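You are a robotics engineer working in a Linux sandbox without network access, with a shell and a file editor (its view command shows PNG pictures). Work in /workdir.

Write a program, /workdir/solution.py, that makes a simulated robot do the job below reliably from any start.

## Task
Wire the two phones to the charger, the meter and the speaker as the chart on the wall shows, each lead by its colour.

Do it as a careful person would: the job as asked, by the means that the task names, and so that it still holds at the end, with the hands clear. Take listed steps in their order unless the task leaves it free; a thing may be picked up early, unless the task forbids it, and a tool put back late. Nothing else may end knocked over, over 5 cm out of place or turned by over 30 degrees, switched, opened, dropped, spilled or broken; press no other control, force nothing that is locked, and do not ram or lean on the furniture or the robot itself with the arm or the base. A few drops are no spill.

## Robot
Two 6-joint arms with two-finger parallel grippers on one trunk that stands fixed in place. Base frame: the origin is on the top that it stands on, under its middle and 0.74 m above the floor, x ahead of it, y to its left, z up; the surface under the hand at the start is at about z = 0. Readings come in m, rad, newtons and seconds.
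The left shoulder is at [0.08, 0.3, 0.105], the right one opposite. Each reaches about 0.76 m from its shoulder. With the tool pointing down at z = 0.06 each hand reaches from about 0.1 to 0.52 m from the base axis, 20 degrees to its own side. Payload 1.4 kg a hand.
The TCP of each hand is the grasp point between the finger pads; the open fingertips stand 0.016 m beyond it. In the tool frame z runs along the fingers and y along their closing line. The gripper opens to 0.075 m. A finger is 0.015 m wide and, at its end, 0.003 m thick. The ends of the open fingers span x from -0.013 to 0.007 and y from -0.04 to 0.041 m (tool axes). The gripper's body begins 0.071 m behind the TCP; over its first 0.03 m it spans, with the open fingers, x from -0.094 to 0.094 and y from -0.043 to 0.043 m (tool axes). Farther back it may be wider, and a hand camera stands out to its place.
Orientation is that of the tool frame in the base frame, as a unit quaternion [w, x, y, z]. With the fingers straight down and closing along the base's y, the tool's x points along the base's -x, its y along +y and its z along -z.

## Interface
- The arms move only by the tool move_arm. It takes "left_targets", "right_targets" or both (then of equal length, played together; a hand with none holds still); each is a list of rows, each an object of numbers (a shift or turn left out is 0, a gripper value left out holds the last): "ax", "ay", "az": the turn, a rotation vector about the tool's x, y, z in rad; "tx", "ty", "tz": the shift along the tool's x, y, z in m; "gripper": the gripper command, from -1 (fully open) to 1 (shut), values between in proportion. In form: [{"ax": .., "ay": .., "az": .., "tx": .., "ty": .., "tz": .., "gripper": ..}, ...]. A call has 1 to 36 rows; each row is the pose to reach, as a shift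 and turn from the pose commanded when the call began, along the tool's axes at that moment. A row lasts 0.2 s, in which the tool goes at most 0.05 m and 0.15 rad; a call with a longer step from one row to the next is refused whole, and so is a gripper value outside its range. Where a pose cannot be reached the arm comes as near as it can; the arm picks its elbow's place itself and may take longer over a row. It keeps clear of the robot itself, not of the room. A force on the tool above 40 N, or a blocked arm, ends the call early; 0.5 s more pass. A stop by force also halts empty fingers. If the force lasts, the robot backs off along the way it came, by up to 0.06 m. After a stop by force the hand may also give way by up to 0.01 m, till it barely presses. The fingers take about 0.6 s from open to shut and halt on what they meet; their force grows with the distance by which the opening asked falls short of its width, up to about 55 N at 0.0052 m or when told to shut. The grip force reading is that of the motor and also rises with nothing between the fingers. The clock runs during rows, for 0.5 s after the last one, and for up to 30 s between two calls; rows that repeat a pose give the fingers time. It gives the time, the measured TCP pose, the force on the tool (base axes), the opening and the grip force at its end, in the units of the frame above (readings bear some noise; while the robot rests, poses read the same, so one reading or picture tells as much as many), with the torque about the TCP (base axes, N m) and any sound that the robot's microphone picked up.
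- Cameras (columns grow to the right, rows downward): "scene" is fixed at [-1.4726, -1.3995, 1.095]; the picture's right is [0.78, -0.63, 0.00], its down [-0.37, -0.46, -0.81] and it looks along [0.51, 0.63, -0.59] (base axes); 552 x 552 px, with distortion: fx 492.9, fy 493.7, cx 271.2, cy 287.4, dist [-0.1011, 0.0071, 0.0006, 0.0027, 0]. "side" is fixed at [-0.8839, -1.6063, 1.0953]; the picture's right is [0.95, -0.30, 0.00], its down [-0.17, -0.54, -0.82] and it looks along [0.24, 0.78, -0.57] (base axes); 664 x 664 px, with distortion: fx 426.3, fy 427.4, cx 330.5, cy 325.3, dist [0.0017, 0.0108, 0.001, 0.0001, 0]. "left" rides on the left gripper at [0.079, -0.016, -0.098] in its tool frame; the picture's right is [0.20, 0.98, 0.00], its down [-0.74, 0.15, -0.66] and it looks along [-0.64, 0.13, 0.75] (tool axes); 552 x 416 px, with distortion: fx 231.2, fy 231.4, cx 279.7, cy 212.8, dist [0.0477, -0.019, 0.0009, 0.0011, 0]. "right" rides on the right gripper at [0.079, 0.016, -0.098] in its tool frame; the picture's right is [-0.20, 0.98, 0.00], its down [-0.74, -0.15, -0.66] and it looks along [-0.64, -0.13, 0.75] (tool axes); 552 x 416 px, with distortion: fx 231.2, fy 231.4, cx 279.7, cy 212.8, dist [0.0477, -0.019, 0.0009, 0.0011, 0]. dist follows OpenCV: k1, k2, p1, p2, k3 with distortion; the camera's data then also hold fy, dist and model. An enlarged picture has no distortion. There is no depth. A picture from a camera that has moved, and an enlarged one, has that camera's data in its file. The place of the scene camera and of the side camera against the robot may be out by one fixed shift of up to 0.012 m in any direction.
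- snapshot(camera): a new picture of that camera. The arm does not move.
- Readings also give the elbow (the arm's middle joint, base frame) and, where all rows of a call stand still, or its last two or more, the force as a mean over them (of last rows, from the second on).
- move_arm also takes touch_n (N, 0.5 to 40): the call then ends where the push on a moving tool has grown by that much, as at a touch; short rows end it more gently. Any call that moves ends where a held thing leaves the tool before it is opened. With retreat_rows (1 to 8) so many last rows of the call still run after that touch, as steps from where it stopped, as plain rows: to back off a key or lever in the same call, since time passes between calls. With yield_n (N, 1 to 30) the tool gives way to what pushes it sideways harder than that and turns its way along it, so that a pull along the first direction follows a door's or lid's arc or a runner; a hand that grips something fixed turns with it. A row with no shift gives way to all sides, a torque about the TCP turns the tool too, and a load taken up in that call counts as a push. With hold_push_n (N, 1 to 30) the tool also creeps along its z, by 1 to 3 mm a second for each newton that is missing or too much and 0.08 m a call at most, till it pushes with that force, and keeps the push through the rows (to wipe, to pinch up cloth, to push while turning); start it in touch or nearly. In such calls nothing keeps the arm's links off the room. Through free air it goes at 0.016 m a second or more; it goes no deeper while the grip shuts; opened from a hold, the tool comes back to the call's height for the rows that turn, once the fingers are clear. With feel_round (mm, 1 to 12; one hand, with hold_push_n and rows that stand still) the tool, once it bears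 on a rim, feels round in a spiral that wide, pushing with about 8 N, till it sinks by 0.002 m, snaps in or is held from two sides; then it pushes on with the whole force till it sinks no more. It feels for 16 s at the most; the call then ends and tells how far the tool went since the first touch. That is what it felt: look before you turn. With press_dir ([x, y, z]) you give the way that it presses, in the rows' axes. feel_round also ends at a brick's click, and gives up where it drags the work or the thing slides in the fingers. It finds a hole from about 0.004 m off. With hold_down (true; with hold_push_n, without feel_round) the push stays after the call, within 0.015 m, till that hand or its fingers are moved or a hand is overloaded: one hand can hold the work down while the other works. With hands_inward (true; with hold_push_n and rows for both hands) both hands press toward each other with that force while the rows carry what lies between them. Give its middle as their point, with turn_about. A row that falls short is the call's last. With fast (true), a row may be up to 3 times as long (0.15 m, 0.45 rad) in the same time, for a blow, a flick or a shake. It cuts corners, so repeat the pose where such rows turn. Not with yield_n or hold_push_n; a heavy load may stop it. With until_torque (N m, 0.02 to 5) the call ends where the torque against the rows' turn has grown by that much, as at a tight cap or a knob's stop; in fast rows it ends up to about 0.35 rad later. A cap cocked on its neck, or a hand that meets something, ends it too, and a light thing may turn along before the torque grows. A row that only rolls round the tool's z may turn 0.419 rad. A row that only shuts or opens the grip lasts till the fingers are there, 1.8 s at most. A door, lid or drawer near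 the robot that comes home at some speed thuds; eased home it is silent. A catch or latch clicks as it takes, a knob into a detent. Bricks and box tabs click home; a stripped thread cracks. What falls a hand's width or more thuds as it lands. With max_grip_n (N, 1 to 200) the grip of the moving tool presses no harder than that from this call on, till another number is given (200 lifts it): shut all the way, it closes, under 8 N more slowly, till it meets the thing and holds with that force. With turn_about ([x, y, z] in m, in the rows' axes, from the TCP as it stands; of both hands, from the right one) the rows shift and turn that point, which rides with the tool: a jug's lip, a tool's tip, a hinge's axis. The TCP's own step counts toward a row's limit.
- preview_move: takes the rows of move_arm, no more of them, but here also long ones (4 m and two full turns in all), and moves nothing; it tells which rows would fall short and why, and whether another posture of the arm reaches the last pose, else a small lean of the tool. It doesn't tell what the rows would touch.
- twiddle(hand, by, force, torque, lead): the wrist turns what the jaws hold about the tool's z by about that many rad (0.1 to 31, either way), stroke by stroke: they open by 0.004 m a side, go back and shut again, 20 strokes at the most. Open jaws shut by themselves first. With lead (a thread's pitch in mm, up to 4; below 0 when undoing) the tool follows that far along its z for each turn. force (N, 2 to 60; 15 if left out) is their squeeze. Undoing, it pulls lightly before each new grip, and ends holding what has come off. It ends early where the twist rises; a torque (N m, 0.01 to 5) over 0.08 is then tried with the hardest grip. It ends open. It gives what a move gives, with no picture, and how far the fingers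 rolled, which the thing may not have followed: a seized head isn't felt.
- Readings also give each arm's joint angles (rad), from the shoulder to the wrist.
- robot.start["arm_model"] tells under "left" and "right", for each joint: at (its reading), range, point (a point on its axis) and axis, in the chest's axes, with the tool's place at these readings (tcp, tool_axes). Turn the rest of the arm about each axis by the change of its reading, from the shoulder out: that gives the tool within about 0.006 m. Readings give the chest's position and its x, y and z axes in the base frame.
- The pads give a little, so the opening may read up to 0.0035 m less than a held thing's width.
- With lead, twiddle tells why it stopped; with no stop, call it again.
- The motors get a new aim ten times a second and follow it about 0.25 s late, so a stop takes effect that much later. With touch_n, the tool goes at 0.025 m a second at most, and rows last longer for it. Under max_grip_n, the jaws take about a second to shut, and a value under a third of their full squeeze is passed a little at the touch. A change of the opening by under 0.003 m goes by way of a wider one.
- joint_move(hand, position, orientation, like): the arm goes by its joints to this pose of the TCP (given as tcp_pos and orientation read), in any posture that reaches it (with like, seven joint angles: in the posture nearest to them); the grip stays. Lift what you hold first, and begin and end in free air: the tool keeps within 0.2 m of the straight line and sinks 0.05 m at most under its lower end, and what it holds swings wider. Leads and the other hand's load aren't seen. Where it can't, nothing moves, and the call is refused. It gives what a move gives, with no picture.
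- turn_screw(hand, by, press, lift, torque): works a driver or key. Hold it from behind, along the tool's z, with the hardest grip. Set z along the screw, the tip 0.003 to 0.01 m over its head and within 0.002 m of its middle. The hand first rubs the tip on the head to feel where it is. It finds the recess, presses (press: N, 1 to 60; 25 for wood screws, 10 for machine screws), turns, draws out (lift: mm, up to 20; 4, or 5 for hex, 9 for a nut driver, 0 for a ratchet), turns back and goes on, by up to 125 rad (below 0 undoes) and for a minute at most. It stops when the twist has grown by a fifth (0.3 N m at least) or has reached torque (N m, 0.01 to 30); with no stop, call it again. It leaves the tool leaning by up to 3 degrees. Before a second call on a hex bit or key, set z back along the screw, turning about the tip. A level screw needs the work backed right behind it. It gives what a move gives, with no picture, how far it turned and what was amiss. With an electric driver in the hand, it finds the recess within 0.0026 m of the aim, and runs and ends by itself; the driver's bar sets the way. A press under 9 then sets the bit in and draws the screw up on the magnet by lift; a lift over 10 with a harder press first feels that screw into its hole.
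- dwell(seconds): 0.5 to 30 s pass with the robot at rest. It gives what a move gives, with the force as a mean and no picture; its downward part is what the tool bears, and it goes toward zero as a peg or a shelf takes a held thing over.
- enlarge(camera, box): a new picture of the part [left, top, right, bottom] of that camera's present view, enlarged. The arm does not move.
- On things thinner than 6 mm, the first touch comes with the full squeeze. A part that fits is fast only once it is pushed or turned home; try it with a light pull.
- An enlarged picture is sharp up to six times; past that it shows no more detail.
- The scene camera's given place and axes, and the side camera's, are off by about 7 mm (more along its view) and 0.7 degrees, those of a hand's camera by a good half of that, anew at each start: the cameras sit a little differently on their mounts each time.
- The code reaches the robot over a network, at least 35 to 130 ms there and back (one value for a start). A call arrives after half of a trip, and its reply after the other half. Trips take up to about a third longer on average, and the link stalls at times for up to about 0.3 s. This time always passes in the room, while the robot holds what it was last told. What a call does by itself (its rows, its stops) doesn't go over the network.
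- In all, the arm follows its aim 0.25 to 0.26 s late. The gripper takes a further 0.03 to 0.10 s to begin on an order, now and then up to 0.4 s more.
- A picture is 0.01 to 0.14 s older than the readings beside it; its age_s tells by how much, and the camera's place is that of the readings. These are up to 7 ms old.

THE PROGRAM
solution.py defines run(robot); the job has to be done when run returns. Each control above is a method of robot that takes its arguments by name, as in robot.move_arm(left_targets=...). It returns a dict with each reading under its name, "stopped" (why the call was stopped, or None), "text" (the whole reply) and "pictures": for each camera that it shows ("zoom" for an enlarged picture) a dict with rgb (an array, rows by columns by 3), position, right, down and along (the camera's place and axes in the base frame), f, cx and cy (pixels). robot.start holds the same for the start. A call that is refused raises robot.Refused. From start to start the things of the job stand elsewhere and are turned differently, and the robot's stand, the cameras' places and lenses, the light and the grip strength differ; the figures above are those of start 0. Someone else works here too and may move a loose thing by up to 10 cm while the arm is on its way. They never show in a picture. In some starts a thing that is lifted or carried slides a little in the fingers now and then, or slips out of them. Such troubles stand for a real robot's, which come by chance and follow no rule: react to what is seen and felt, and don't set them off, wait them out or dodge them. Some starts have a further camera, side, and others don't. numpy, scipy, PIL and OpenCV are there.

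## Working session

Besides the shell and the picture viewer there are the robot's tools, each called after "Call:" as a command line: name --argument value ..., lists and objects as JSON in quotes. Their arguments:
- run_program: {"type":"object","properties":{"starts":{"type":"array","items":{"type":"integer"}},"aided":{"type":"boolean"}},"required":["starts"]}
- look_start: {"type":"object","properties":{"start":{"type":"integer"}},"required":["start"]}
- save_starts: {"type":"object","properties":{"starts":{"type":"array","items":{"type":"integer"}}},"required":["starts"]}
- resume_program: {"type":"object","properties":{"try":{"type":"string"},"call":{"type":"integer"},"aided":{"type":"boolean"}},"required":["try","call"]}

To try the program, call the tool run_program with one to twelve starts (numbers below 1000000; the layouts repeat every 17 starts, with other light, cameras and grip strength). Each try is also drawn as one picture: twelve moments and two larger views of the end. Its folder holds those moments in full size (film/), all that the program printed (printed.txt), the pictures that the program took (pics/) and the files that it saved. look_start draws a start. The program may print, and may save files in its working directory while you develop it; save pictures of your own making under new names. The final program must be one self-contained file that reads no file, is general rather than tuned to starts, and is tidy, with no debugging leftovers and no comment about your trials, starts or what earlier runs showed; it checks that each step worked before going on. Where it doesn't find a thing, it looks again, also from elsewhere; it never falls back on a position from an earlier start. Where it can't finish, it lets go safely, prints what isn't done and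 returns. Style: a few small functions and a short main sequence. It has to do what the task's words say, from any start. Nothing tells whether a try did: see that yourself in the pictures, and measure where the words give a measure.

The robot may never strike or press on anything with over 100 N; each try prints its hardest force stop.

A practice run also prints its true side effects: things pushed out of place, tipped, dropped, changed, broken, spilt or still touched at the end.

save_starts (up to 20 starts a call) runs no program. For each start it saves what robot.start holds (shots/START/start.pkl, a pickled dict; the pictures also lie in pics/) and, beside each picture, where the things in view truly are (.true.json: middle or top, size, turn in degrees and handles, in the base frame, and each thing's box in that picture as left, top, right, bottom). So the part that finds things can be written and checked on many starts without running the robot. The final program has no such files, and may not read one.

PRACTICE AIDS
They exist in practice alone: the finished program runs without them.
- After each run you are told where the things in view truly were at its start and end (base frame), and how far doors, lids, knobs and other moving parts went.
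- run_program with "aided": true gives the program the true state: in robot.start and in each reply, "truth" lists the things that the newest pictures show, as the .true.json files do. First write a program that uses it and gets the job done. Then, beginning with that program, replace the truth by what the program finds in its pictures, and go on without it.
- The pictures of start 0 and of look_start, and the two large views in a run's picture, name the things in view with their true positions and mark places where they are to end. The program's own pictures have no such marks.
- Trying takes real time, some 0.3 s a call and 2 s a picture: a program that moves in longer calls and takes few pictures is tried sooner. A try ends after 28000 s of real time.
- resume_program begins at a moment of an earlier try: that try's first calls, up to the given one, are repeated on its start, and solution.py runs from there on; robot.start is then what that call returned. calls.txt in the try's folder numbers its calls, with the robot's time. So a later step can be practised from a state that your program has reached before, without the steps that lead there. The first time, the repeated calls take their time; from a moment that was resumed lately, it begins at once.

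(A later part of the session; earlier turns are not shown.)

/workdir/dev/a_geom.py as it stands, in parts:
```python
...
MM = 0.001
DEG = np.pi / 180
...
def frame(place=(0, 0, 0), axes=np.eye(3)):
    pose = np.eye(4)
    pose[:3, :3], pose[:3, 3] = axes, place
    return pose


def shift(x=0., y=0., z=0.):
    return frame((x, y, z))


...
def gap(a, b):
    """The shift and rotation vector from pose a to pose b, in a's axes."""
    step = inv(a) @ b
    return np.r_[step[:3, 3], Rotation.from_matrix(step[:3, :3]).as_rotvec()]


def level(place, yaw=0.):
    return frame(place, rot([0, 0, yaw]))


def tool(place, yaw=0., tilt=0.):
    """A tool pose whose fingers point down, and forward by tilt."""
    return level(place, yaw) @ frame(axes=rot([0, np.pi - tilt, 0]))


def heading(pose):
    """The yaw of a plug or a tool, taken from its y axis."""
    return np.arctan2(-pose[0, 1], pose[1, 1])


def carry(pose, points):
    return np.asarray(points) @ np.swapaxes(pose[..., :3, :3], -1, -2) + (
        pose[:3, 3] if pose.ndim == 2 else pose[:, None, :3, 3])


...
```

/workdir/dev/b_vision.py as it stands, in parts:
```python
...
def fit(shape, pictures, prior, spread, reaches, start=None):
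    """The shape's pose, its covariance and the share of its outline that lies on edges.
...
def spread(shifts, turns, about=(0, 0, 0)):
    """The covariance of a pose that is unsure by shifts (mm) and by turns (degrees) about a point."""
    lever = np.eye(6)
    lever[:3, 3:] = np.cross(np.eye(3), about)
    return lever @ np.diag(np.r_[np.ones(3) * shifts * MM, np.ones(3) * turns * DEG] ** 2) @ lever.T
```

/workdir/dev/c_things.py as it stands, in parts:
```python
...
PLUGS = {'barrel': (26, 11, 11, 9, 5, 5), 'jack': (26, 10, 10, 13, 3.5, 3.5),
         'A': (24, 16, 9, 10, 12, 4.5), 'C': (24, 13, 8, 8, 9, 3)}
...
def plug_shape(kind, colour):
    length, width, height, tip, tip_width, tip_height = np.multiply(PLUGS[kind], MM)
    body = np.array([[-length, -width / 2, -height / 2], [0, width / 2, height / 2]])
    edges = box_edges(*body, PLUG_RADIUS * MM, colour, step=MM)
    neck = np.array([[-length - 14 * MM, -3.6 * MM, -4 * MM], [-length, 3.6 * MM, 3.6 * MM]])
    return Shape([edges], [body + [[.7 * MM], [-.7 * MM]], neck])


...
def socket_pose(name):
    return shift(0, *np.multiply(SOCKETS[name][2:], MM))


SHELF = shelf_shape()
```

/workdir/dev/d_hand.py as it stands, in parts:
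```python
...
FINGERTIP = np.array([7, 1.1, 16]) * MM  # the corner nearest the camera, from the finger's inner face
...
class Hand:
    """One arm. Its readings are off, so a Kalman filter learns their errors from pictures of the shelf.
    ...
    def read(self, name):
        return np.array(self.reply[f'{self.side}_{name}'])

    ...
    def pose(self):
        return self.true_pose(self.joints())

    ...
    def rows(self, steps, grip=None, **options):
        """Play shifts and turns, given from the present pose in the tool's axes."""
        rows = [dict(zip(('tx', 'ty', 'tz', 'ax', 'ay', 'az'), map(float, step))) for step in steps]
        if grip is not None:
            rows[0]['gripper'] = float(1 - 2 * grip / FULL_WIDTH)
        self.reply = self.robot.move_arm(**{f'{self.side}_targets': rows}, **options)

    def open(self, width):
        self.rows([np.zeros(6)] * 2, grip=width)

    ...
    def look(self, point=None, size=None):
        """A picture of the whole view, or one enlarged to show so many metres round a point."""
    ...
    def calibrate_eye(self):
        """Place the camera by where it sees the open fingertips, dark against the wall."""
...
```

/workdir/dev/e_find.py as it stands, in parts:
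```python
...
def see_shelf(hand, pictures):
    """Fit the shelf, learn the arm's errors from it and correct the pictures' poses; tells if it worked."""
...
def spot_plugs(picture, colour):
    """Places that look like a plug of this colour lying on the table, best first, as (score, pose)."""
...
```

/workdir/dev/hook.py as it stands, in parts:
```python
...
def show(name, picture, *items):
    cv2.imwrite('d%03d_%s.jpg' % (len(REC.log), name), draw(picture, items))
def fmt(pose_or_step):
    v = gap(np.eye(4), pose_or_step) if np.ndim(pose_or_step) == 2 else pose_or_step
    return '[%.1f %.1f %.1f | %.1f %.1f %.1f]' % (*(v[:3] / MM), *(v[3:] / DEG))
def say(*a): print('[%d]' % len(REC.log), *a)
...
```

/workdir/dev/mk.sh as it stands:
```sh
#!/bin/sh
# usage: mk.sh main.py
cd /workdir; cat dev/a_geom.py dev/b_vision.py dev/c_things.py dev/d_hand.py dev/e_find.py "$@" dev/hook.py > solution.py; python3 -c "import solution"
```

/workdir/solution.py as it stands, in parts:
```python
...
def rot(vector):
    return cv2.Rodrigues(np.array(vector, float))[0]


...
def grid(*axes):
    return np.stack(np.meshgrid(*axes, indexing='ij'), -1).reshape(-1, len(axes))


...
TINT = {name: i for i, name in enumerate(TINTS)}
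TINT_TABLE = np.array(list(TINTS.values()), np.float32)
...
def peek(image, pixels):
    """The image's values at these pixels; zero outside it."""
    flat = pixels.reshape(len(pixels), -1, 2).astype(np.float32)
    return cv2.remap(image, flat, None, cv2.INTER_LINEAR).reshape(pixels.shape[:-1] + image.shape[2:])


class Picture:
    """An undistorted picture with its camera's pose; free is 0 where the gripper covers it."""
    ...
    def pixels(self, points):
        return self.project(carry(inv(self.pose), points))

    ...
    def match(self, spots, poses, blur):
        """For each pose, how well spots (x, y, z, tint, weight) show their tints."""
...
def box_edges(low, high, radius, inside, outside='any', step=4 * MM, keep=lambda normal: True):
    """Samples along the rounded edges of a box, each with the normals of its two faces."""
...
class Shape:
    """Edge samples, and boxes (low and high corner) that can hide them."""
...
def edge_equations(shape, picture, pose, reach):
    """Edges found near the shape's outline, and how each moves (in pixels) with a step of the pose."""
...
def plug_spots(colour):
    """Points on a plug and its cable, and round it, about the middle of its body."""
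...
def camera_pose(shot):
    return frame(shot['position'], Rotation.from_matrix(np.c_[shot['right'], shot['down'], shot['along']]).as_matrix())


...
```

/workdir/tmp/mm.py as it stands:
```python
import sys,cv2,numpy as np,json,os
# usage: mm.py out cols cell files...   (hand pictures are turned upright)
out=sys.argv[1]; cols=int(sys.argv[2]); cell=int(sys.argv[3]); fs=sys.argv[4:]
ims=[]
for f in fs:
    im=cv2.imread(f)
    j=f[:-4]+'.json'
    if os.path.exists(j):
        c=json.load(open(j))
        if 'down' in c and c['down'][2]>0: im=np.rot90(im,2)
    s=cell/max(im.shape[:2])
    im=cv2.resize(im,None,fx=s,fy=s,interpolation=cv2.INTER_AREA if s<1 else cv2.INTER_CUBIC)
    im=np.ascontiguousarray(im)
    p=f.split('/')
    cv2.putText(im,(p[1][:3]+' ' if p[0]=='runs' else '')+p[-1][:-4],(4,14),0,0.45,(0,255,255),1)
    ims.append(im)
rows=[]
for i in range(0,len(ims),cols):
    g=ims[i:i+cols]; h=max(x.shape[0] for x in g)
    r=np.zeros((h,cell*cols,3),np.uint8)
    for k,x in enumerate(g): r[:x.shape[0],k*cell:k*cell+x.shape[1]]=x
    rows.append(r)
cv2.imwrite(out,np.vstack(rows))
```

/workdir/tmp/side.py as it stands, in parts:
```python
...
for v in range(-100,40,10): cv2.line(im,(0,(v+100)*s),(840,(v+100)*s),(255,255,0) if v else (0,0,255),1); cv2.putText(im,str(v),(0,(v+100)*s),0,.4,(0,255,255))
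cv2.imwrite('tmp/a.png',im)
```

View /workdir/tmp/m0.png

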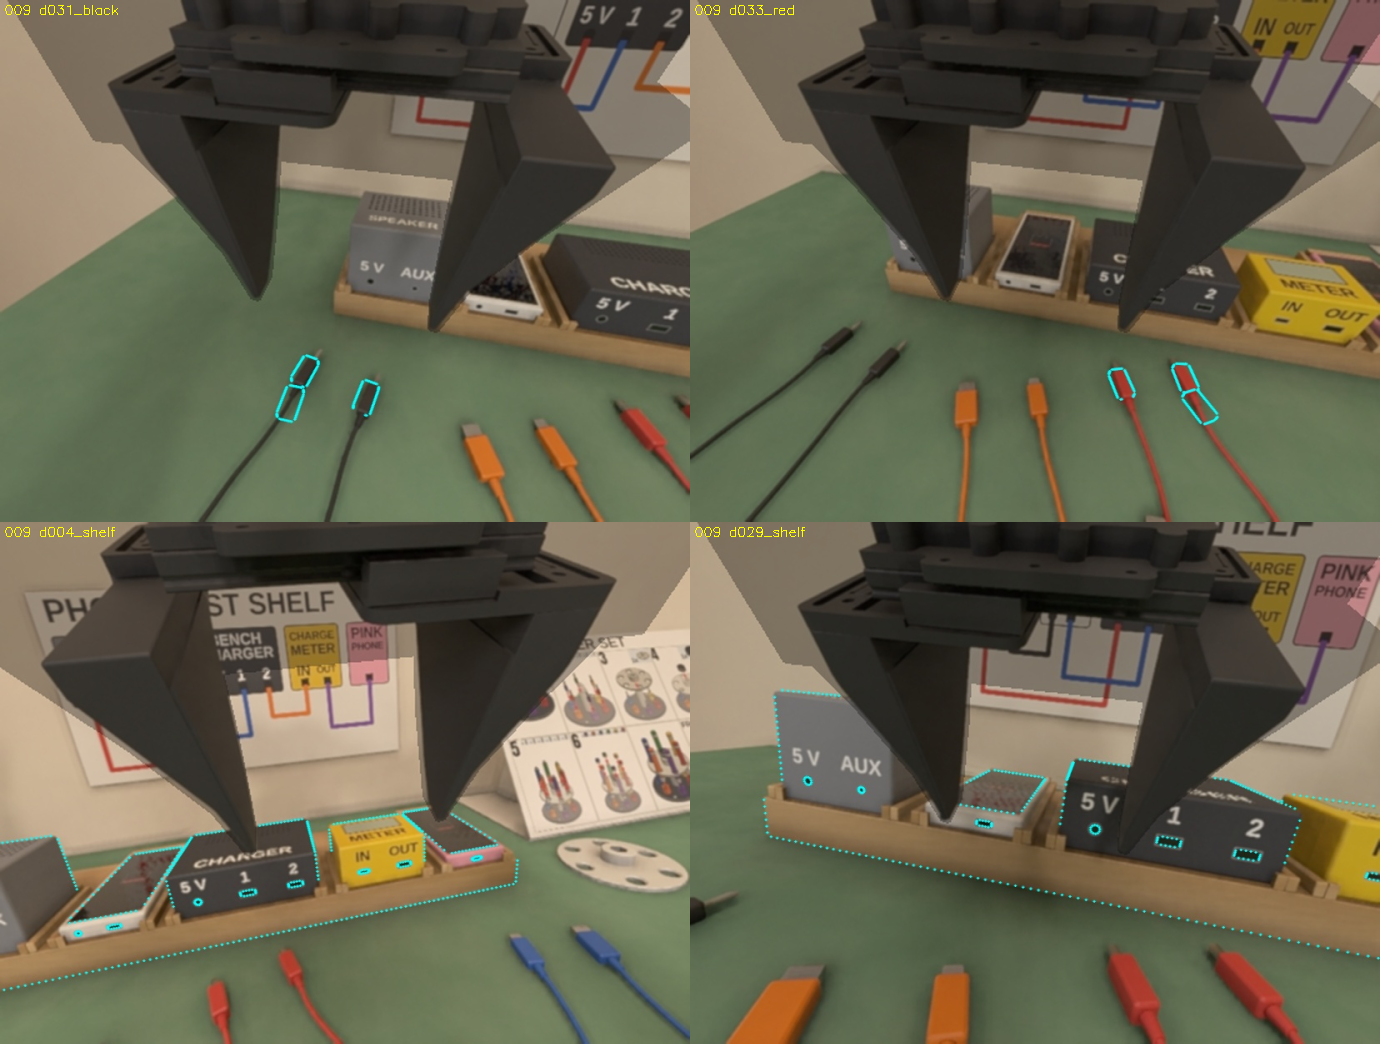

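```bash
cd /workdir && cat > dev/x2.py <<'EOF'
REPLAY=()
TILT=40*DEG
def grasp_pose(kind,tilt=TILT,back=18*MM):
    R=tool((0,0,0),0,tilt)
    return shift(-back,0,(-PLUGS[kind][2]/2+.7)*MM)@R@frame(-FINGERTIP*[1,0,1])
def prepare(hand,s):
    p=hand.pose()[:3,3]
    hand.go(tool(p+[-.04,-s*.03,.1],0,40*DEG),tool(p+[-.04,-s*.08,.2],0,80*DEG)); hand.calibrate_eye(); say(hand.side,'eye',hand.eye[:3,3]*1000)
    hand.go(tool(p+[-.08,-s*.2,.06],0,35*DEG))
    for i,(x,y,z,yaw,tilt) in enumerate([(None,)*5,(-.1,0,.12,0,30),(-.06,.12,.08,15,40),(-.13,.04,.08,-25,45),(-.15,.06,.14,20,20),(-.06,0,.075,0,35)]):
        if x is not None: hand.go(tool((x,-hand.errors[19]+s*(y+.03),z),s*yaw*DEG,tilt*DEG))
        pic=hand.look(); before=hand.pose(); ok=see_shelf(hand,[pic]); say(ok,fmt(gap(before@hand.eye,pic.pose)),hand.errors[18:]*1000)
def st(hand,tag=''): say(tag,fmt(hand.pose()@inv(tool((0,0,0),0,TILT))),'F',hand.read('ft_force'),'w %.1f'%(hand.read('width')*1000),hand.read('gripper_force'),hand.reply['stopped'])
def pick(hand,kind,colour,plug):
    shape=plug_shape(kind,colour); mid=(-.012,0,0); w=PLUGS[kind][1]*MM
    plug=level([*plug[:2,3],PLUGS[kind][2]/2*MM],heading(plug))
    for up,tilt,sp,re in ((.05,15,spread((4,4,3),(2,2,10),mid),(6,4,2,1)),(.025,40,spread(2,2,mid),(3,2,1))):
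        hand.go(shift(z=up)@level(plug[:3,3],heading(plug))@grasp_pose(kind,tilt*DEG))
        pic=hand.look(carry(plug,mid),.07); p2,C,q=fit(shape,[pic],plug,sp,re); say('plug',fmt(p2),fmt(gap(plug,p2)),round(q,2)); plug=p2; show('plug',pic,(shape,plug))
    hand.open(w+.016)
    target=level(plug[:3,3],heading(plug))@grasp_pose(kind)
    hand.go(shift(z=.012)@target); say(fmt(gap(hand.pose(),target)))
    hand.go(target,stride=.006); say('miss',fmt(gap(hand.pose(),target))); st(hand)
    pic=hand.look(carry(plug,mid),.05); held0=inv(hand.pose())@plug; p2,C,q=fit(shape,[pic],plug,spread(2,2,mid),(3,2,1)); say('plug',fmt(gap(plug,p2)),round(q,2)); show('low',pic,(shape,p2))
    hand.open(0); st(hand,'shut')
    hand.go(shift(z=.045)@hand.pose(),stride=.015); st(hand,'lifted')
    return see_held(hand,kind,colour,inv(grasp_pose(kind)))
def see_held(hand,kind,colour,held,pic=None):
    shape=plug_shape(kind,colour); mid=(-.012,0,0)
    pic=pic or hand.look(carry(hand.pose()@held,mid),.045); T=pic.pose@inv(hand.eye)
    p,C,q=fit(shape,[pic],T@held,spread((2,.7,1.5),(1,4,1),mid),(3,2,1,1)); new=inv(T)@p; say('held',fmt(grasp_pose(kind)@new),round(q,2)); show('held',pic,(shape,p))
    return new
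def insert(hand,kind,colour,socket,held):
    S=socket_pose(socket); tip=PLUGS[kind][3]*MM; shape=plug_shape(kind,colour)
    hand.go(S@shift(-tip-.03,0,.01)@inv(held)); st(hand,'carried')
    pic=hand.look(); say(see_shelf(hand,[pic])); show('wide',pic,(SHELF,np.eye(4)))
    hand.go(S@shift(-tip-.006)@inv(held))
    for i in range(5):
        pics=[hand.look(S[:3,3],.2),hand.look(S[:3,3],.055)]; ok=see_shelf(hand,pics); held=see_held(hand,kind,colour,held,pics[1])
        T=pics[1].pose@inv(hand.eye); plug=T@held; show('aim',pics[0],(SHELF,np.eye(4)),(shape,plug))
        e=gap(S,plug@shift(tip)); say('tip',ok,fmt(e))
        if abs(e[1:3]).max()<.0004 and i: break
        hand.rows([gap(T,S@shift(-tip-.004)@inv(held))]*2)
    go=np.r_[T[:3,:3].T@[1,0,0],0,0,0]
    for i in range(7):
        hand.rows([go*.0015,go*.003,go*.003]); st(hand,'push')
        pics=[hand.look(S[:3,3],.2),hand.look(S[:3,3],.055)]; ok=see_shelf(hand,pics); held=see_held(hand,kind,colour,held,pics[1])
        T=pics[1].pose@inv(hand.eye); plug=T@held; e=gap(S,plug@shift(tip)); say('tip',ok,fmt(e))
        if hand.read('ft_force')[0]<-25: break
    hand.open(PLUGS[kind][1]*MM+.012); st(hand,'open')
    hand.go(shift(-.02,0,.03)@hand.pose()); pic=hand.look(S[:3,3],.1); see_shelf(hand,[pic]); p,C,q=fit(shape,[pic],S,spread(2,2),(3,2,1,1)); say('left',fmt(gap(S,p)),q); show('left',pic,(shape,p))
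    hand.open(.075)
def find(hand,colour,y):
    hand.go(tool((-.13,y,.15),0,12*DEG)); pic=hand.look(); f=spot_plugs(pic,colour); say(colour,[(round(float(s),2),fmt(p)) for s,p in f]); show(colour,pic,*[(plug_shape('C',colour),p) for s,p in f]); return [p for s,p in f if s>.65]
def run(robot):
    L,R=Hand(robot,'left'),Hand(robot,'right')
    R.go(tool((-.14,-.45,.14),0,20*DEG))
    prepare(L,1)
    p=max(find(L,'orange',.08),key=lambda p:p[1,3])
    insert(L,'A','orange','charger 1',pick(L,'A','orange',p))
    p=find(L,'orange',.02)[0]
    insert(L,'C','orange','white phone USB',pick(L,'C','orange',p))
    p=max(find(L,'black',.2),key=lambda p:p[1,3])
    insert(L,'jack','black','speaker AUX',pick(L,'jack','black',p))
    find(L,'black',.18)
EOF
dev/mk.sh dev/x2.py
```

```text
(no output)
```

Call:
run_program --starts '[0]' --aided true

```text
start 0: the program ran to its end; ended at 166 s after 181 calls; force stops 0; side effects: none; picture: runs/010_start0/film.png
truly, at the start (base frame, m): black lead middle [0.278, 0.228, 0.002]; black plug middle [0.386, 0.232, 0.005], turned -102.0 degrees; black plug middle [0.374, 0.179, 0.005], turned -102.0 degrees; orange lead middle [0.263, 0.038, 0.002]; orange plug middle [0.35, 0.099, 0.005], turned -70.0 degrees; red lead middle [0.308, -0.079, 0.003]; red plug middle [0.413, -0.07, 0.006], turned -72.0 degrees; purple lead middle [0.187, -0.07, 0.002]; blue lead middle [0.271, -0.258, 0.002]; blue plug middle [0.375, -0.25, 0.004], turned -101.0 degrees; blue plug middle [0.367, -0.303, 0.005], turned -101.0 degrees; pink phone middle [0.531, -0.263, 0.038], turned -90.0 degrees; test speaker middle [0.499, 0.175, 0.066], turned -90.0 degrees; red swivel cap middle [0.308, -0.38, 0.007], turned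 -90.0 degrees; charge meter middle [0.494, -0.166, 0.052], turned -90.0 degrees; guide disc middle [0.46, -0.435, 0.009], turned -90.0 degrees
truly, at the end (base frame, m): black lead middle [0.323, 0.144, 0.005]; black plug middle [0.432, 0.15, 0.007], turned -96.0 degrees; black plug middle [0.408, 0.166, 0.005], turned -55.0 degrees; orange lead middle [0.357, 0.033, 0.026]; orange plug middle [0.445, -0.031, 0.041], turned -113.0 degrees; orange plug middle [0.444, 0.067, 0.032], turned 10.0 degrees; red lead middle [0.308, -0.079, 0.003]; red plug middle [0.396, -0.019, 0.006], turned -72.0 degrees; red plug middle [0.413, -0.07, 0.006], turned -72.0 degrees; purple lead middle [0.187, -0.07, 0.002]; blue lead middle [0.271, -0.258, 0.002]; blue plug middle [0.375, -0.25, 0.004], turned -101.0 degrees; blue plug middle [0.367, -0.303, 0.005], turned -101.0 degrees; red swivel cap middle [0.308, -0.38, 0.007], turned -90.0 degrees; yellow swivel cap middle [0.26, -0.38, 0.007], turned -90.0 degrees; purple swivel cap middle [0.308, -0.428, 0.007], turned -90.0 degrees
 | 0.4 1.0 -11.8] [-4.1 -0.6 -4.4 | 0.4 1.1 -1.8] 0.84
[133] plug [-66.1 232.0 1.4 | 1.4 1.3 -8.7] [1.7 0.4 0.8 | 0.8 0.4 3.1] 0.52
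[135] [7.9 -0.4 11.1 | -0.2 0.3 -0.1]
[136] miss [0.9 0.2 1.5 | 0.1 0.0 0.3]
[136]  [-89.1 235.3 15.6 | -0.1 -0.0 -8.4] F [-1.3  0.3  2.5] w 26.3 0.1 None
[137] plug [1.1 1.0 -1.3 | 0.7 -0.0 4.9] 0.51
[138] shut [-87.5 236.2 15.4 | 0.2 -0.4 -8.3] F [1.1 0.2 1.3] w 8.6 54.6 None
[139] lifted [-88.7 237.4 55.5 | 0.1 0.4 -8.3] F [ 0.2 -0.6 -2. ] w 8.6 54.6 None
[140] held [-0.5 0.5 -1.1 | 0.0 2.7 -0.1] 0.43
[141] carried [-64.1 151.9 70.3 | -0.2 -2.9 -0.3] F [-1.   0.8  0.2] w 8.6 55.1 None
[142] True
[145] held [-1.1 1.3 -1.0 | 0.1 4.3 -0.4] 1.0
[145] tip True [-8.5 1.3 0.5 | -0.1 2.1 -0.2]
[148] held [-1.0 1.7 0.1 | 0.1 6.4 -0.6] 0.64
[148] tip True [-2.3 2.0 2.6 | -0.1 2.0 0.1]
[151] held [-1.3 1.9 -1.1 | 0.1 8.5 -0.6] 0.65
[151] tip True [-5.1 0.5 -5.6 | 0.4 2.4 0.4]
[154] held [-1.3 2.0 -1.1 | 0.1 8.5 -0.5] 0.59
[154] tip True [-4.4 0.3 -0.3 | -0.2 0.1 -0.3]
[155] push [-40.6 152.9 53.7 | -0.1 -8.8 0.4] F [-0.8 -0.5  0.2] w 8.6 54.6 None
[157] held [-1.4 2.1 -1.1 | 0.2 8.0 -0.5] 0.72
[157] tip True [-4.3 0.4 -0.1 | -0.1 -0.5 -0.2]
[158] push [-38.4 153.4 54.4 | -0.0 -8.9 0.4] F [-1.1  0.2 -0.2] w 8.6 55.3 None
[160] held [-1.3 2.0 -1.1 | 0.2 8.0 -0.5] 0.67
[160] tip True [-2.4 -0.6 0.9 | 0.0 -0.6 -0.4]
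[161] push [-36.2 152.7 53.8 | 0.0 -8.8 0.3] F [-0.9 -0.2  0.3] w 8.6 55.3 None
[163] held [-1.3 2.0 -1.1 | 0.2 8.4 -0.5] 0.56
[163] tip True [-0.1 -1.4 0.2 | 0.1 -0.2 -0.6]
[164] push [-35.6 152.7 53.2 | 0.2 -8.4 0.1] F [-2.8  0.2  0.6] w 8.6 55.3 None
[166] held [-1.5 2.3 -1.0 | 0.1 7.4 -0.3] 0.58
[166] tip True [0.0 -1.2 -0.4 | 0.1 -0.7 -0.8]
[167] push [-35.2 152.9 51.6 | 0.4 -7.8 -0.1] F [-3.7  0.7  1.7] w 8.6 55.2 None
[169] held [-1.7 2.4 -0.9 | 0.2 4.8 -0.1] 0.89
[169] tip True [0.0 -0.9 -2.0 | 0.4 -2.7 -0.7]
[170] push [-34.9 153.0 49.8 | 0.6 -7.0 -0.3] F [-4.2 -0.3  2.1] w 8.6 55.2 None
[172] held [-2.0 2.8 -0.8 | 0.3 2.8 0.3] 0.65
[172] tip True [-0.1 -0.4 -3.8 | 0.7 -3.9 -0.5]
[173] push [-34.8 153.4 49.8 | 0.6 -6.8 -0.7] F [-7.5  0.   2.6] w 8.6 54.5 None
[175] held [-1.9 2.8 -0.7 | 0.2 3.1 0.2] 0.86
[175] tip True [-0.0 -0.5 -4.0 | 0.7 -3.5 -0.9]
[176] open [-36.5 153.2 49.0 | 0.8 -6.4 -0.8] F [-0.4  0.9  0. ] w 21.9 0.0 None
[178] left [0.0 0.0 0.0 | 0.0 0.0 0.0] 0.0
[181] black [(0.71, '[-89.7 153.7 5.0 | -0.0 -0.0 -160.0]'), (0.54, '[-46.4 180.0 5.0 | 0.0 0.0 40.0]'), (0.5, '[-37.5 150.0 5.0 | 0.0 0.0 0.0]')]
```

```bash
cd /workdir && head -150 runs/010_start0/printed.txt | cut -c1-160 | grep -v held; ls runs/010_start0/*.jpg | wc -l
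```

```text
[3] left eye [ 80.26 -16.13 -95.66]
[5] True [100.3 3.6 -16.2 | -2.1 -0.7 -1.1] [472.82   0.76   0.46]
[7] True [1.0 -0.9 2.1 | 0.0 -0.1 0.0] [475.74   1.19   0.55]
[9] True [-1.1 0.7 -0.9 | -0.0 -0.1 -0.4] [472.93   0.77   0.58]
[11] True [3.3 -0.2 -0.4 | 0.2 0.1 0.3] [470.21   0.28   0.43]
[13] True [-1.0 0.0 0.4 | 0.0 0.3 -0.2] [470.56   0.33   0.52]
[15] True [1.0 0.0 2.0 | 0.0 0.1 0.0] [471.09   1.56   0.55]
[17] orange [(1.0, '[-84.3 54.3 5.0 | 0.0 0.0 20.0]'), (1.0, '[-102.3 104.3 5.0 | 0.0 0.0 20.0]')]
[19] plug [-102.8 103.4 2.0 | 0.5 -0.8 19.9] [-0.9 -0.6 -2.5 | 0.4 -0.8 -0.1] 0.85
[21] plug [-103.1 101.5 2.9 | 0.2 -2.8 19.4] [-0.8 -1.7 1.0 | -0.7 -1.9 -0.5] 1.0
[23] [9.4 -0.3 10.9 | 0.1 0.1 0.2]
[24] miss [0.8 0.5 1.1 | -0.3 0.3 0.0]
[24]  [-124.6 93.5 17.2 | -0.2 -0.3 19.2] F [-0.2  0.4  0.4] w 31.8 0.2 None
[25] plug [-0.5 -0.4 0.2 | -0.3 0.8 -0.2] 0.8
[26] shut [-123.9 93.0 16.8 | -0.3 -0.2 19.2] F [0.3 0.3 0.1] w 14.7 55.4 None
[27] lifted [-125.5 95.2 55.7 | 0.5 0.2 19.1] F [ 0.   0.1 -0.6] w 14.7 55.2 None
[29] carried [-61.8 -40.4 74.5 | -0.1 0.6 0.5] F [-0.1  0.6  0.6] w 14.9 55.2 None
[30] True
[33] tip True [-7.9 -1.3 -1.0 | 0.1 -0.1 -0.2]
[36] tip True [-3.9 -1.0 2.1 | -0.1 -0.3 -0.4]
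[39] tip True [-3.3 -0.4 0.1 | -0.2 0.1 0.1]
[42] tip True [-2.8 0.8 -0.9 | 0.2 0.2 0.2]
[45] tip True [-3.1 0.9 -3.6 | 0.1 0.5 0.3]
[47] push [-34.7 -40.1 57.8 | 0.2 1.2 0.4] F [ 0.3  0.7 -0.8] w 14.9 55.0 None
[49] tip True [-3.1 0.9 -2.0 | 0.2 0.0 0.1]
[50] push [-32.7 -41.2 60.4 | -0.2 0.8 0.4] F [-1.7  1.6 -0.8] w 14.9 55.1 None
[52] tip True [-1.5 -0.6 1.0 | -0.1 -0.5 -0.1]
[53] push [-30.2 -41.3 61.1 | -0.2 0.6 0.4] F [-1.3  0.4  0. ] w 14.8 55.3 None
[55] tip True [0.5 -1.5 2.4 | -0.2 -0.6 -0.2]
[56] push [-29.0 -40.8 59.7 | 0.2 1.2 0.2] F [-2.3  1.3 -0.5] w 14.8 54.7 None
[58] tip True [1.3 -1.2 0.5 | 0.2 -0.2 -0.4]
[59] push [-28.6 -40.6 59.9 | 0.4 1.5 -0.0] F [-2.7  1.1  0.5] w 14.8 54.8 None
[61] tip True [1.5 -1.2 0.5 | 0.5 0.1 -0.7]
[62] push [-28.4 -40.5 60.1 | 0.5 1.9 -0.3] F [-2.6  1.5  0.5] w 14.8 55.4 None
[64] tip True [1.5 -1.1 0.6 | 0.7 0.6 -0.9]
[65] push [-27.2 -40.2 60.2 | 0.8 2.2 -0.5] F [-4.2  1.6  1.8] w 14.8 55.1 None
[67] tip True [2.7 -0.8 0.5 | 1.2 1.1 -1.2]
[68] open [-28.4 -40.0 60.6 | 0.9 2.4 -0.8] F [-0.4  0.2 -0.1] w 27.7 0.1 None
[70] left [-3.8 0.8 -3.0 | 3.4 -2.7 -4.6] 0.8
[73] orange [(0.96, '[-76.4 44.0 5.0 | 0.0 0.0 40.0]'), (0.61, '[-18.3 -46.2 5.0 | -0.0 -0.0 -170.0]'), (0.59, '[-132.3 -1.7 5.0 | 0.0 0.0 20.0]'), (0.53, '[-10
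[75] plug [-77.4 46.6 5.1 | -1.8 -0.5 39.7] [0.9 2.6 1.1 | -1.9 0.2 -0.3] 0.35
[77] plug [-77.7 45.8 3.3 | -1.6 0.2 38.9] [-0.7 -0.3 -1.8 | 0.5 0.5 -0.9] 0.4
[79] [10.6 0.6 10.3 | -0.1 0.0 0.4]
[80] miss [0.4 0.3 0.3 | 0.1 0.0 0.1]
[80]  [-95.3 31.3 17.2 | 0.0 0.0 39.1] F [-0.9  1.2  2.1] w 28.8 0.0 None
[81] plug [-0.5 1.7 -2.2 | 0.8 0.1 4.8] 0.41
[82] shut [-94.5 30.6 17.2 | -0.1 -0.3 39.1] F [-0.5  0.9  1.3] w 7.1 54.9 None
[83] lifted [-96.0 31.7 55.7 | 0.9 0.3 38.8] F [-0.3  0.2 -0.6] w 7.1 55.4 None
[85] carried [-60.3 69.1 62.8 | -0.0 -1.2 0.1] F [ 0.4 -0.1 -0.7] w 7.1 55.0 None
[86] True
[89] tip False [-8.6 0.7 0.2 | -0.3 0.9 0.2]
[92] tip True [-2.4 -0.1 0.9 | -0.2 0.3 -0.3]
[95] tip False [-2.1 -1.5 0.3 | -0.1 -0.3 0.1]
[98] tip False [-4.5 0.0 -1.7 | 0.3 0.0 0.1]
[101] tip False [-4.7 0.5 -1.5 | 0.3 0.1 -0.0]
[103] push [-34.4 71.1 52.5 | -0.2 -1.7 -0.1] F [-0.3  0.9 -0.4] w 7.1 55.1 None
[105] tip False [-2.7 0.4 1.3 | -0.2 0.0 0.1]
[106] push [-31.3 71.5 53.3 | -0.3 -1.7 -0.0] F [-0.4 -0.9 -0.5] w 7.1 54.6 None
[108] tip False [0.3 0.9 2.1 | -0.3 0.0 0.2]
[109] push [-29.3 71.2 52.2 | -0.3 -1.7 -0.0] F [-0.2  0.8 -0.2] w 7.1 55.0 None
[111] tip True [2.5 -0.1 1.8 | -0.4 -0.0 -0.1]
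[112] push [-26.4 71.3 52.1 | -0.2 -1.4 -0.1] F [-2.3  1.7 -2. ] w 7.1 54.9 None
[114] tip False [5.2 0.6 0.7 | -0.2 0.2 0.1]
[115] push [-25.8 71.1 50.5 | -0.0 -0.9 -0.3] F [-1.5  1.2  0. ] w 7.1 54.7 None
[117] tip False [5.6 0.4 -1.0 | -0.0 0.8 -0.2]
[118] push [-25.5 71.2 50.0 | 0.2 -0.2 -0.6] F [-2.6  0.5  1. ] w 7.1 55.2 None
[120] tip False [5.8 0.3 -1.9 | 0.2 1.4 -0.4]
[121] push [-25.2 71.3 48.9 | 0.3 0.0 -0.9] F [-3.6  1.   0.8] w 7.1 54.8 None
[123] tip True [5.8 -1.1 -2.7 | 0.1 1.7 -1.1]
[124] open [-17.3 70.4 52.3 | -0.3 -1.4 -0.2] F [0.2 0.1 0.4] w 24.8 0.0 None
[126] left [-1.2 1.4 -2.9 | -1.0 -0.3 6.2] 0.4375
[129] black [(0.74, '[-84.3 175.7 5.0 | 0.0 0.0 -20.0]'), (0.65, '[-63.7 231.8 5.0 | 0.0 0.0 -10.0]'), (0.53, '[-114.5 236.0 5.0 | -0.0 -0.0 -180.0]')]
[131] plug [-67.9 232.0 0.6 | 0.4 1.0 -11.8] [-4.1 -0.6 -4.4 | 0.4 1.1 -1.8] 0.84
[133] plug [-66.1 232.0 1.4 | 1.4 1.3 -8.7] [1.7 0.4 0.8 | 0.8 0.4 3.1] 0.52
[135] [7.9 -0.4 11.1 | -0.2 0.3 -0.1]
[136] miss [0.9 0.2 1.5 | 0.1 0.0 0.3]
[136]  [-89.1 235.3 15.6 | -0.1 -0.0 -8.4] F [-1.3  0.3  2.5] w 26.3 0.1 None
[137] plug [1.1 1.0 -1.3 | 0.7 -0.0 4.9] 0.51
[138] shut [-87.5 236.2 15.4 | 0.2 -0.4 -8.3] F [1.1 0.2 1.3] w 8.6 54.6 None
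[139] lifted [-88.7 237.4 55.5 | 0.1 0.4 -8.3] F [ 0.2 -0.6 -2. ] w 8.6 54.6 None
[141] carried [-64.1 151.9 70.3 | -0.2 -2.9 -0.3] F [-1.   0.8  0.2] w 8.6 55.1 None
[142] True
[145] tip True [-8.5 1.3 0.5 | -0.1 2.1 -0.2]
[148] tip True [-2.3 2.0 2.6 | -0.1 2.0 0.1]
[151] tip True [-5.1 0.5 -5.6 | 0.4 2.4 0.4]
[154] tip True [-4.4 0.3 -0.3 | -0.2 0.1 -0.3]
[155] push [-40.6 152.9 53.7 | -0.1 -8.8 0.4] F [-0.8 -0.5  0.2] w 8.6 54.6 None
[157] tip True [-4.3 0.4 -0.1 | -0.1 -0.5 -0.2]
[158] push [-38.4 153.4 54.4 | -0.0 -8.9 0.4] F [-1.1  0.2 -0.2] w 8.6 55.3 None
[160] tip True [-2.4 -0.6 0.9 | 0.0 -0.6 -0.4]
[161] push [-36.2 152.7 53.8 | 0.0 -8.8 0.3] F [-0.9 -0.2  0.3] w 8.6 55.3 None
[163] tip True [-0.1 -1.4 0.2 | 0.1 -0.2 -0.6]
[164] push [-35.6 152.7 53.2 | 0.2 -8.4 0.1] F [-2.8  0.2  0.6] w 8.6 55.3 None
[166] tip True [0.0 -1.2 -0.4 | 0.1 -0.7 -0.8]
[167] push [-35.2 152.9 51.6 | 0.4 -7.8 -0.1] F [-3.7  0.7  1.7] w 8.6 55.2 None
[169] tip True [0.0 -0.9 -2.0 | 0.4 -2.7 -0.7]
[170] push [-34.9 153.0 49.8 | 0.6 -7.0 -0.3] F [-4.2 -0.3  2.1] w 8.6 55.2 None
[172] tip True [-0.1 -0.4 -3.8 | 0.7 -3.9 -0.5]
[173] push [-34.8 153.4 49.8 | 0.6 -6.8 -0.7] F [-7.5  0.   2.6] w 8.6 54.5 None
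[175] tip True [-0.0 -0.5 -4.0 | 0.7 -3.5 -0.9]
[176] open [-36.5 153.2 49.0 | 0.8 -6.4 -0.8] F [-0.4  0.9  0. ] w 21.9 0.0 None
[178] left [0.0 0.0 0.0 | 0.0 0.0 0.0] 0.0
[181] black [(0.71, '[-89.7 153.7 5.0 | -0.0 -0.0 -160.0]'), (0.54, '[-46.4 180.0 5.0 | 0.0 0.0 40.0]'), (0.5, '[-37.5 150.0 5.0 | 0.0 0.0 0.0]')]
71
```

```bash
cd /workdir && ls runs/010_start0/*.jpg | sed 's/.*\///' | tr '\n' ' '; python3 tmp/mm.py tmp/m0.png 3 460 $(ls runs/010_start0/*.jpg | sed -n '2,10p')
```

```text
d017_orange.jpg d019_plug.jpg d021_plug.jpg d025_low.jpg d028_held.jpg d030_wide.jpg d033_aim.jpg d033_held.jpg d036_aim.jpg d036_held.jpg d039_aim.jpg d039_held.jpg d042_aim.jpg d042_held.jpg d045_aim.jpg d045_held.jpg d049_held.jpg d052_held.jpg d055_held.jpg d058_held.jpg d061_held.jpg d064_held.jpg d067_held.jpg d070_left.jpg d073_orange.jpg d075_plug.jpg d077_plug.jpg d081_low.jpg d084_held.jpg d086_wide.jpg d089_aim.jpg d089_held.jpg d092_aim.jpg d092_held.jpg d095_aim.jpg d095_held.jpg d098_aim.jpg d098_held.jpg d101_aim.jpg d101_held.jpg d105_held.jpg d108_held.jpg d111_held.jpg d114_held.jpg d117_held.jpg d120_held.jpg d123_held.jpg d126_left.jpg d129_black.jpg d131_plug.jpg d133_plug.jpg d137_low.jpg d140_held.jpg d142_wide.jpg d145_aim.jpg d145_held.jpg d148_aim.jpg d148_held.jpg d151_aim.jpg d151_held.jpg d154_aim.jpg d154_held.jpg d157_held.jpg d160_held.jpg d163_held.jpg d166_held.jpg d169_held.jpg d172_held.jpg d175_held.jpg d178_left.jpg d181_black.jpg 
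```

View /workdir/tmp/m0.png

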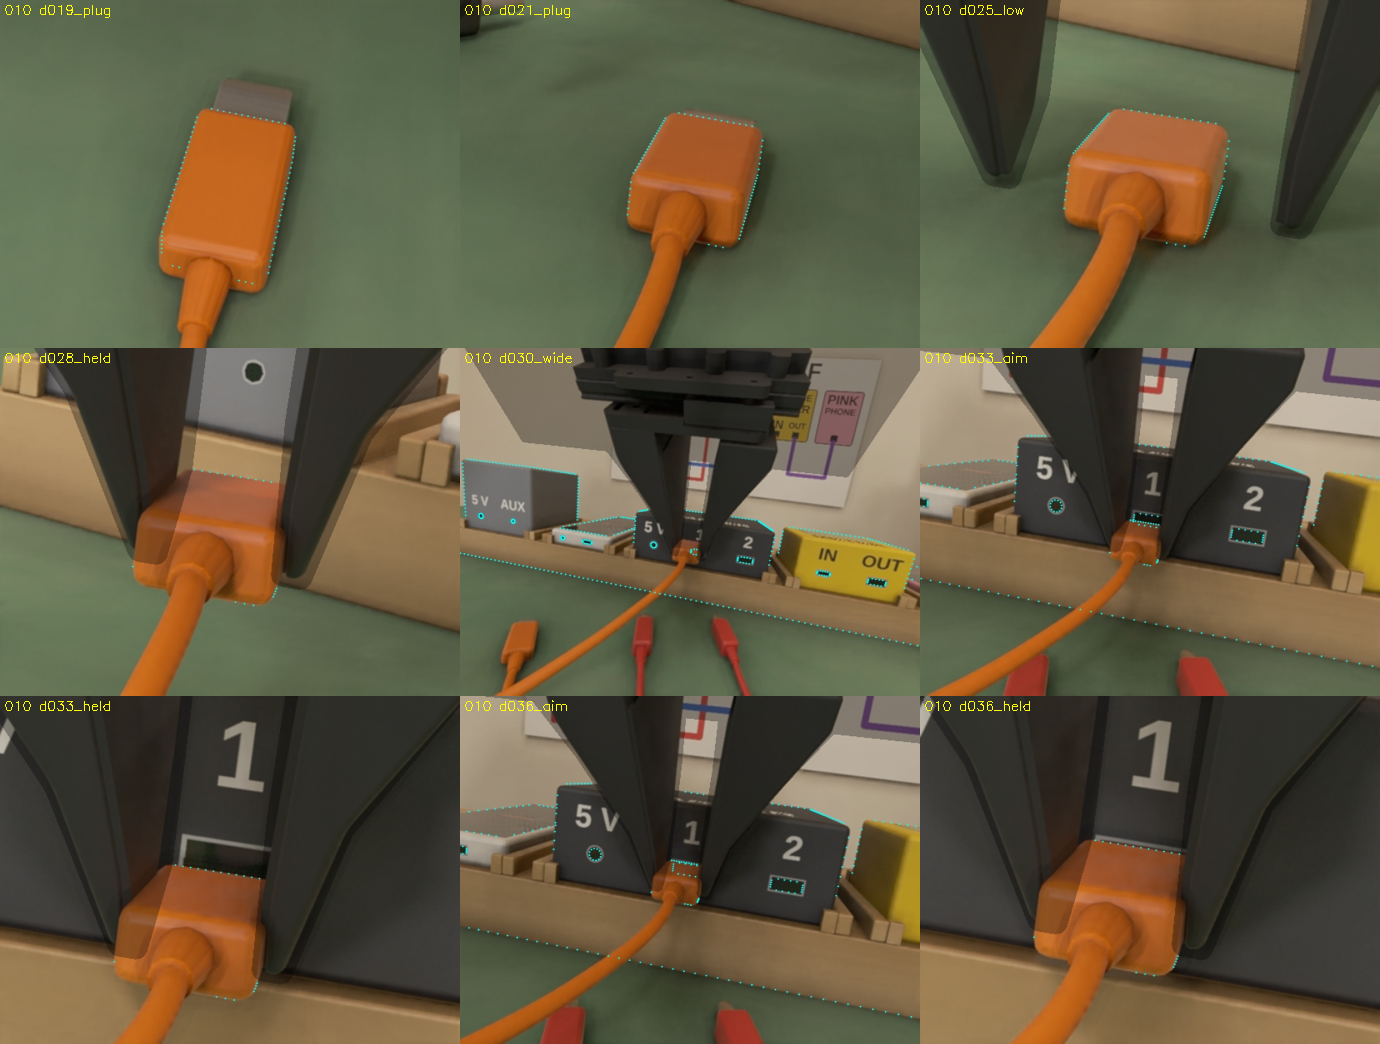

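```bash
cd /workdir/runs/010_start0 && python3 ../../tmp/mm.py ../../tmp/m0.png 3 460 d067_held.jpg d070_left.jpg d073_orange.jpg d075_plug.jpg d081_low.jpg d126_left.jpg d131_plug.jpg d140_held.jpg d163_held.jpg
```

```text
(no output)
```

View /workdir/tmp/m0.png

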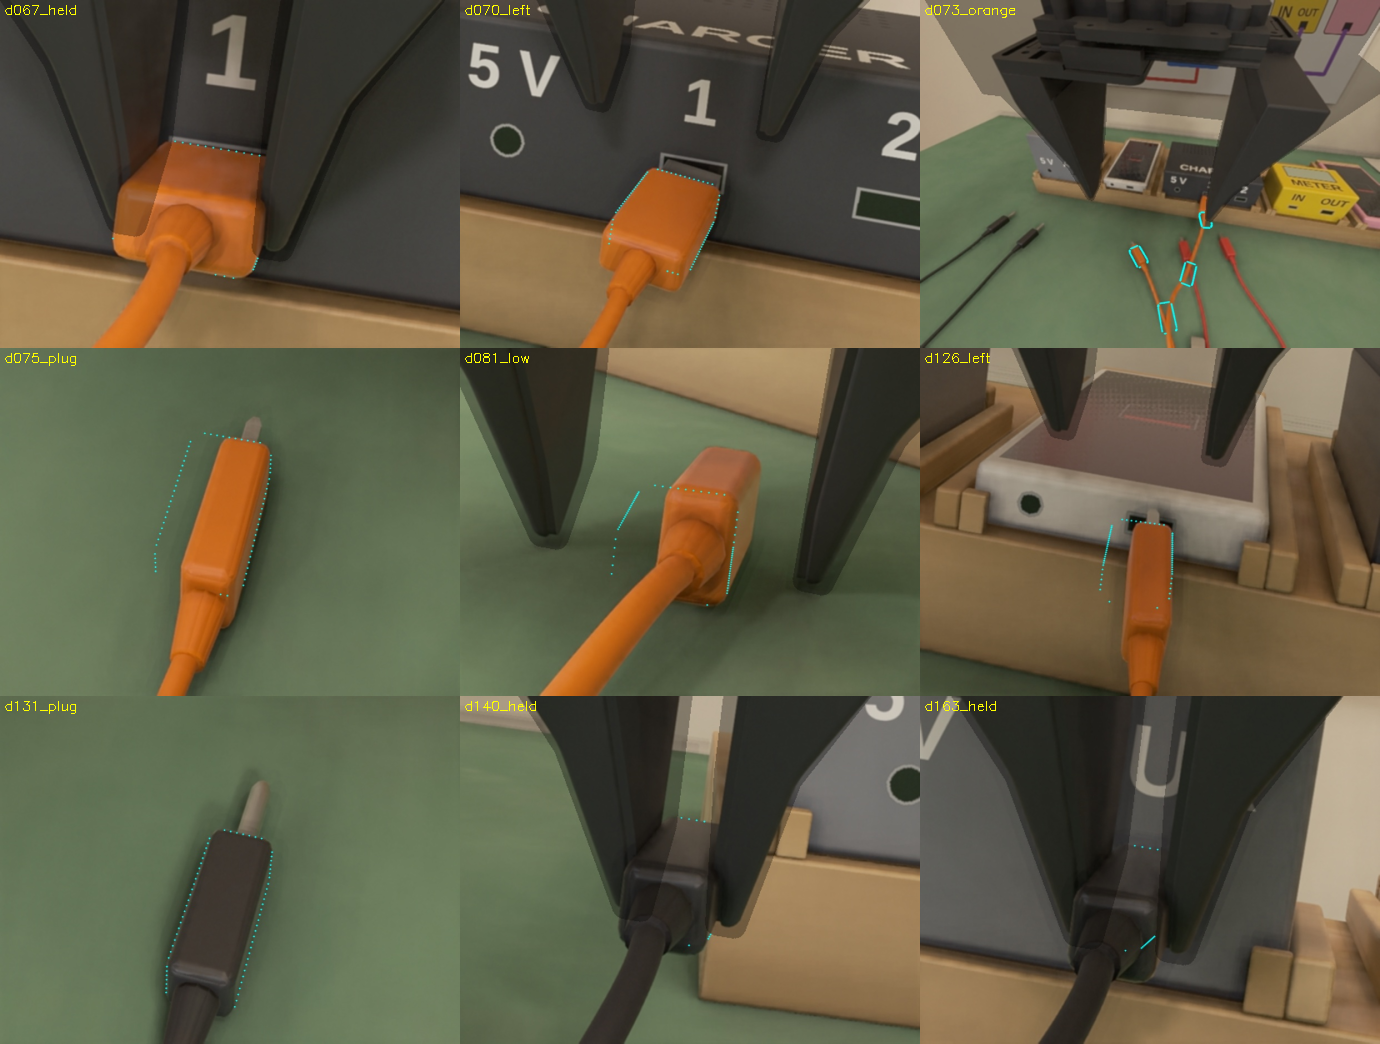

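```bash
cd /workdir
cat > tmp/dims.py <<'EOF'
import sys; sys.path.insert(0,'.')
import solution as S
from solution import *
import json,glob
from scipy.optimize import least_squares
def load(f):
    c=json.load(open(f[:-4]+'.json')); c['rgb']=cv2.imread(f)[:,:,::-1]; return Picture(c,camera_pose(c))
def shape(kind,colour,x):
    L,w,h,tip,tw,th=PLUGS[kind]; L,r,tip,tw,th=x
    body=np.array([[-L,-w/2,-h/2],[0,w/2,h/2]])*MM
    e=box_edges(*body,r*MM,colour,step=MM)
    t=box_edges(np.array([-1,-tw/2,-th/2])*MM,np.array([tip,tw/2,th/2])*MM,(min(tw,th)/2-.01 if kind in('barrel','jack') else .5)*MM,'any',step=MM)
    neck=np.array([[-L-14,-3.6,-4],[-L,3.6,3.6]])*MM
    return Shape([e],[body+[[.7*MM],[-.7*MM]],neck]),Shape([t[t['at'][:,0]>0]],[body+[[.3*MM],[-.3*MM]]])
TINT_TABLE[TINT['black']][3:]=(.5,.35)
cases=[('A','orange','runs/010_start0/pics/019_zoom.png',(.35,.099),20),('A','blue','runs/006_start0/pics/045_zoom.png',(.367,-.303),-11),
('barrel','red','runs/006_start0/pics/016_zoom.png',(.396,-.019),18),('barrel','red','runs/006_start0/pics/018_zoom.png',(.396,-.019),18),
('jack','black','runs/010_start0/pics/131_zoom.png',(.386,.232),-12),('jack','black','runs/006_start0/pics/025_zoom.png',(.374,.179),-12),('C','orange','runs/010_start0/pics/075_zoom.png',(.378,.035),40)]
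ims=[]
for kind,colour,f,p,yaw in cases:
    pic=load(f); T0=level((*p,.005),yaw*DEG)@shift(.013)
    if kind=='C': T0=T0@frame(axes=rot([np.pi/2,0,0]))
    poses=np.array([shift(*d)@T0@shift(-.013) for d in grid(np.arange(-.025,.025,.001),np.arange(-.025,.025,.001),[0])])
    T0=poses[pic.match(plug_spots(colour),poses,3).argmax()]@shift(.013)
    res=[]
    for L in np.arange(24,30.1,.5):
        for r in (1,1.5,2,2.5):
            sh,_=shape(kind,colour,(L,r,*PLUGS[kind][3:])); T,C,q=fit(sh,[pic],T0,spread(6,4,(-.013,0,0)),(6,4,2,1,1,1))
            d,s,*_=edge_equations(sh,pic,T,.001); c=np.minimum(np.where(s>0,abs(d),9).min(1),2); res.append((np.mean(c),L,r,T))
    res.sort(key=lambda r:r[0]); print(kind,f[5:8],f[-12:],[(round(float(a),2),float(b),c) for a,b,c,_ in res[:5]])
    _,L,r,T=res[0]; a,b=shape(kind,colour,(L,r,*PLUGS[kind][3:]))
    # rectify on the plug's mid plane
    G=grid(np.arange(20,-42,-.1),np.arange(11,-11,-.1),[0])*MM
    if kind=='C': G=G[:,[0,2,1]]
    if f[-12:-9] in('018','025'): G=G[:,[0,2,1]]
    im=(peek(pic.rgb,pic.pixels(carry(T,G)).reshape(620,220,2))**.6*255).astype(np.uint8)[:,:,::-1].copy()
    for x in range(-40,20,5): cv2.line(im,(0,200-x*10),(30 if x else 220,200-x*10),(0,255,255),1); cv2.putText(im,str(x),(0,198-x*10),0,.35,(0,255,255))
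    for y in range(-10,11,2): cv2.line(im,(110+y*10,0),(110+y*10,40 if y else 620),(0,255,255),1)
    ims.append(im)
cv2.imwrite('tmp/a.png',np.hstack(ims))
EOF
python3 tmp/dims.py
```

```text
Traceback (most recent call last):
  File "/workdir/tmp/dims.py", line 21, in <module>
    pic=load(f); T0=level((*p,.005),yaw*DEG)@shift(.013)
  File "/workdir/tmp/dims.py", line 7, in load
    c=json.load(open(f[:-4]+'.json')); c['rgb']=cv2.imread(f)[:,:,::-1]; return Picture(c,camera_pose(c))
                ~~~~^^^^^^^^^^^^^^^^
FileNotFoundError: [Errno 2] No such file or directory: 'runs/010_start0/pics/019_zoom.json'
```

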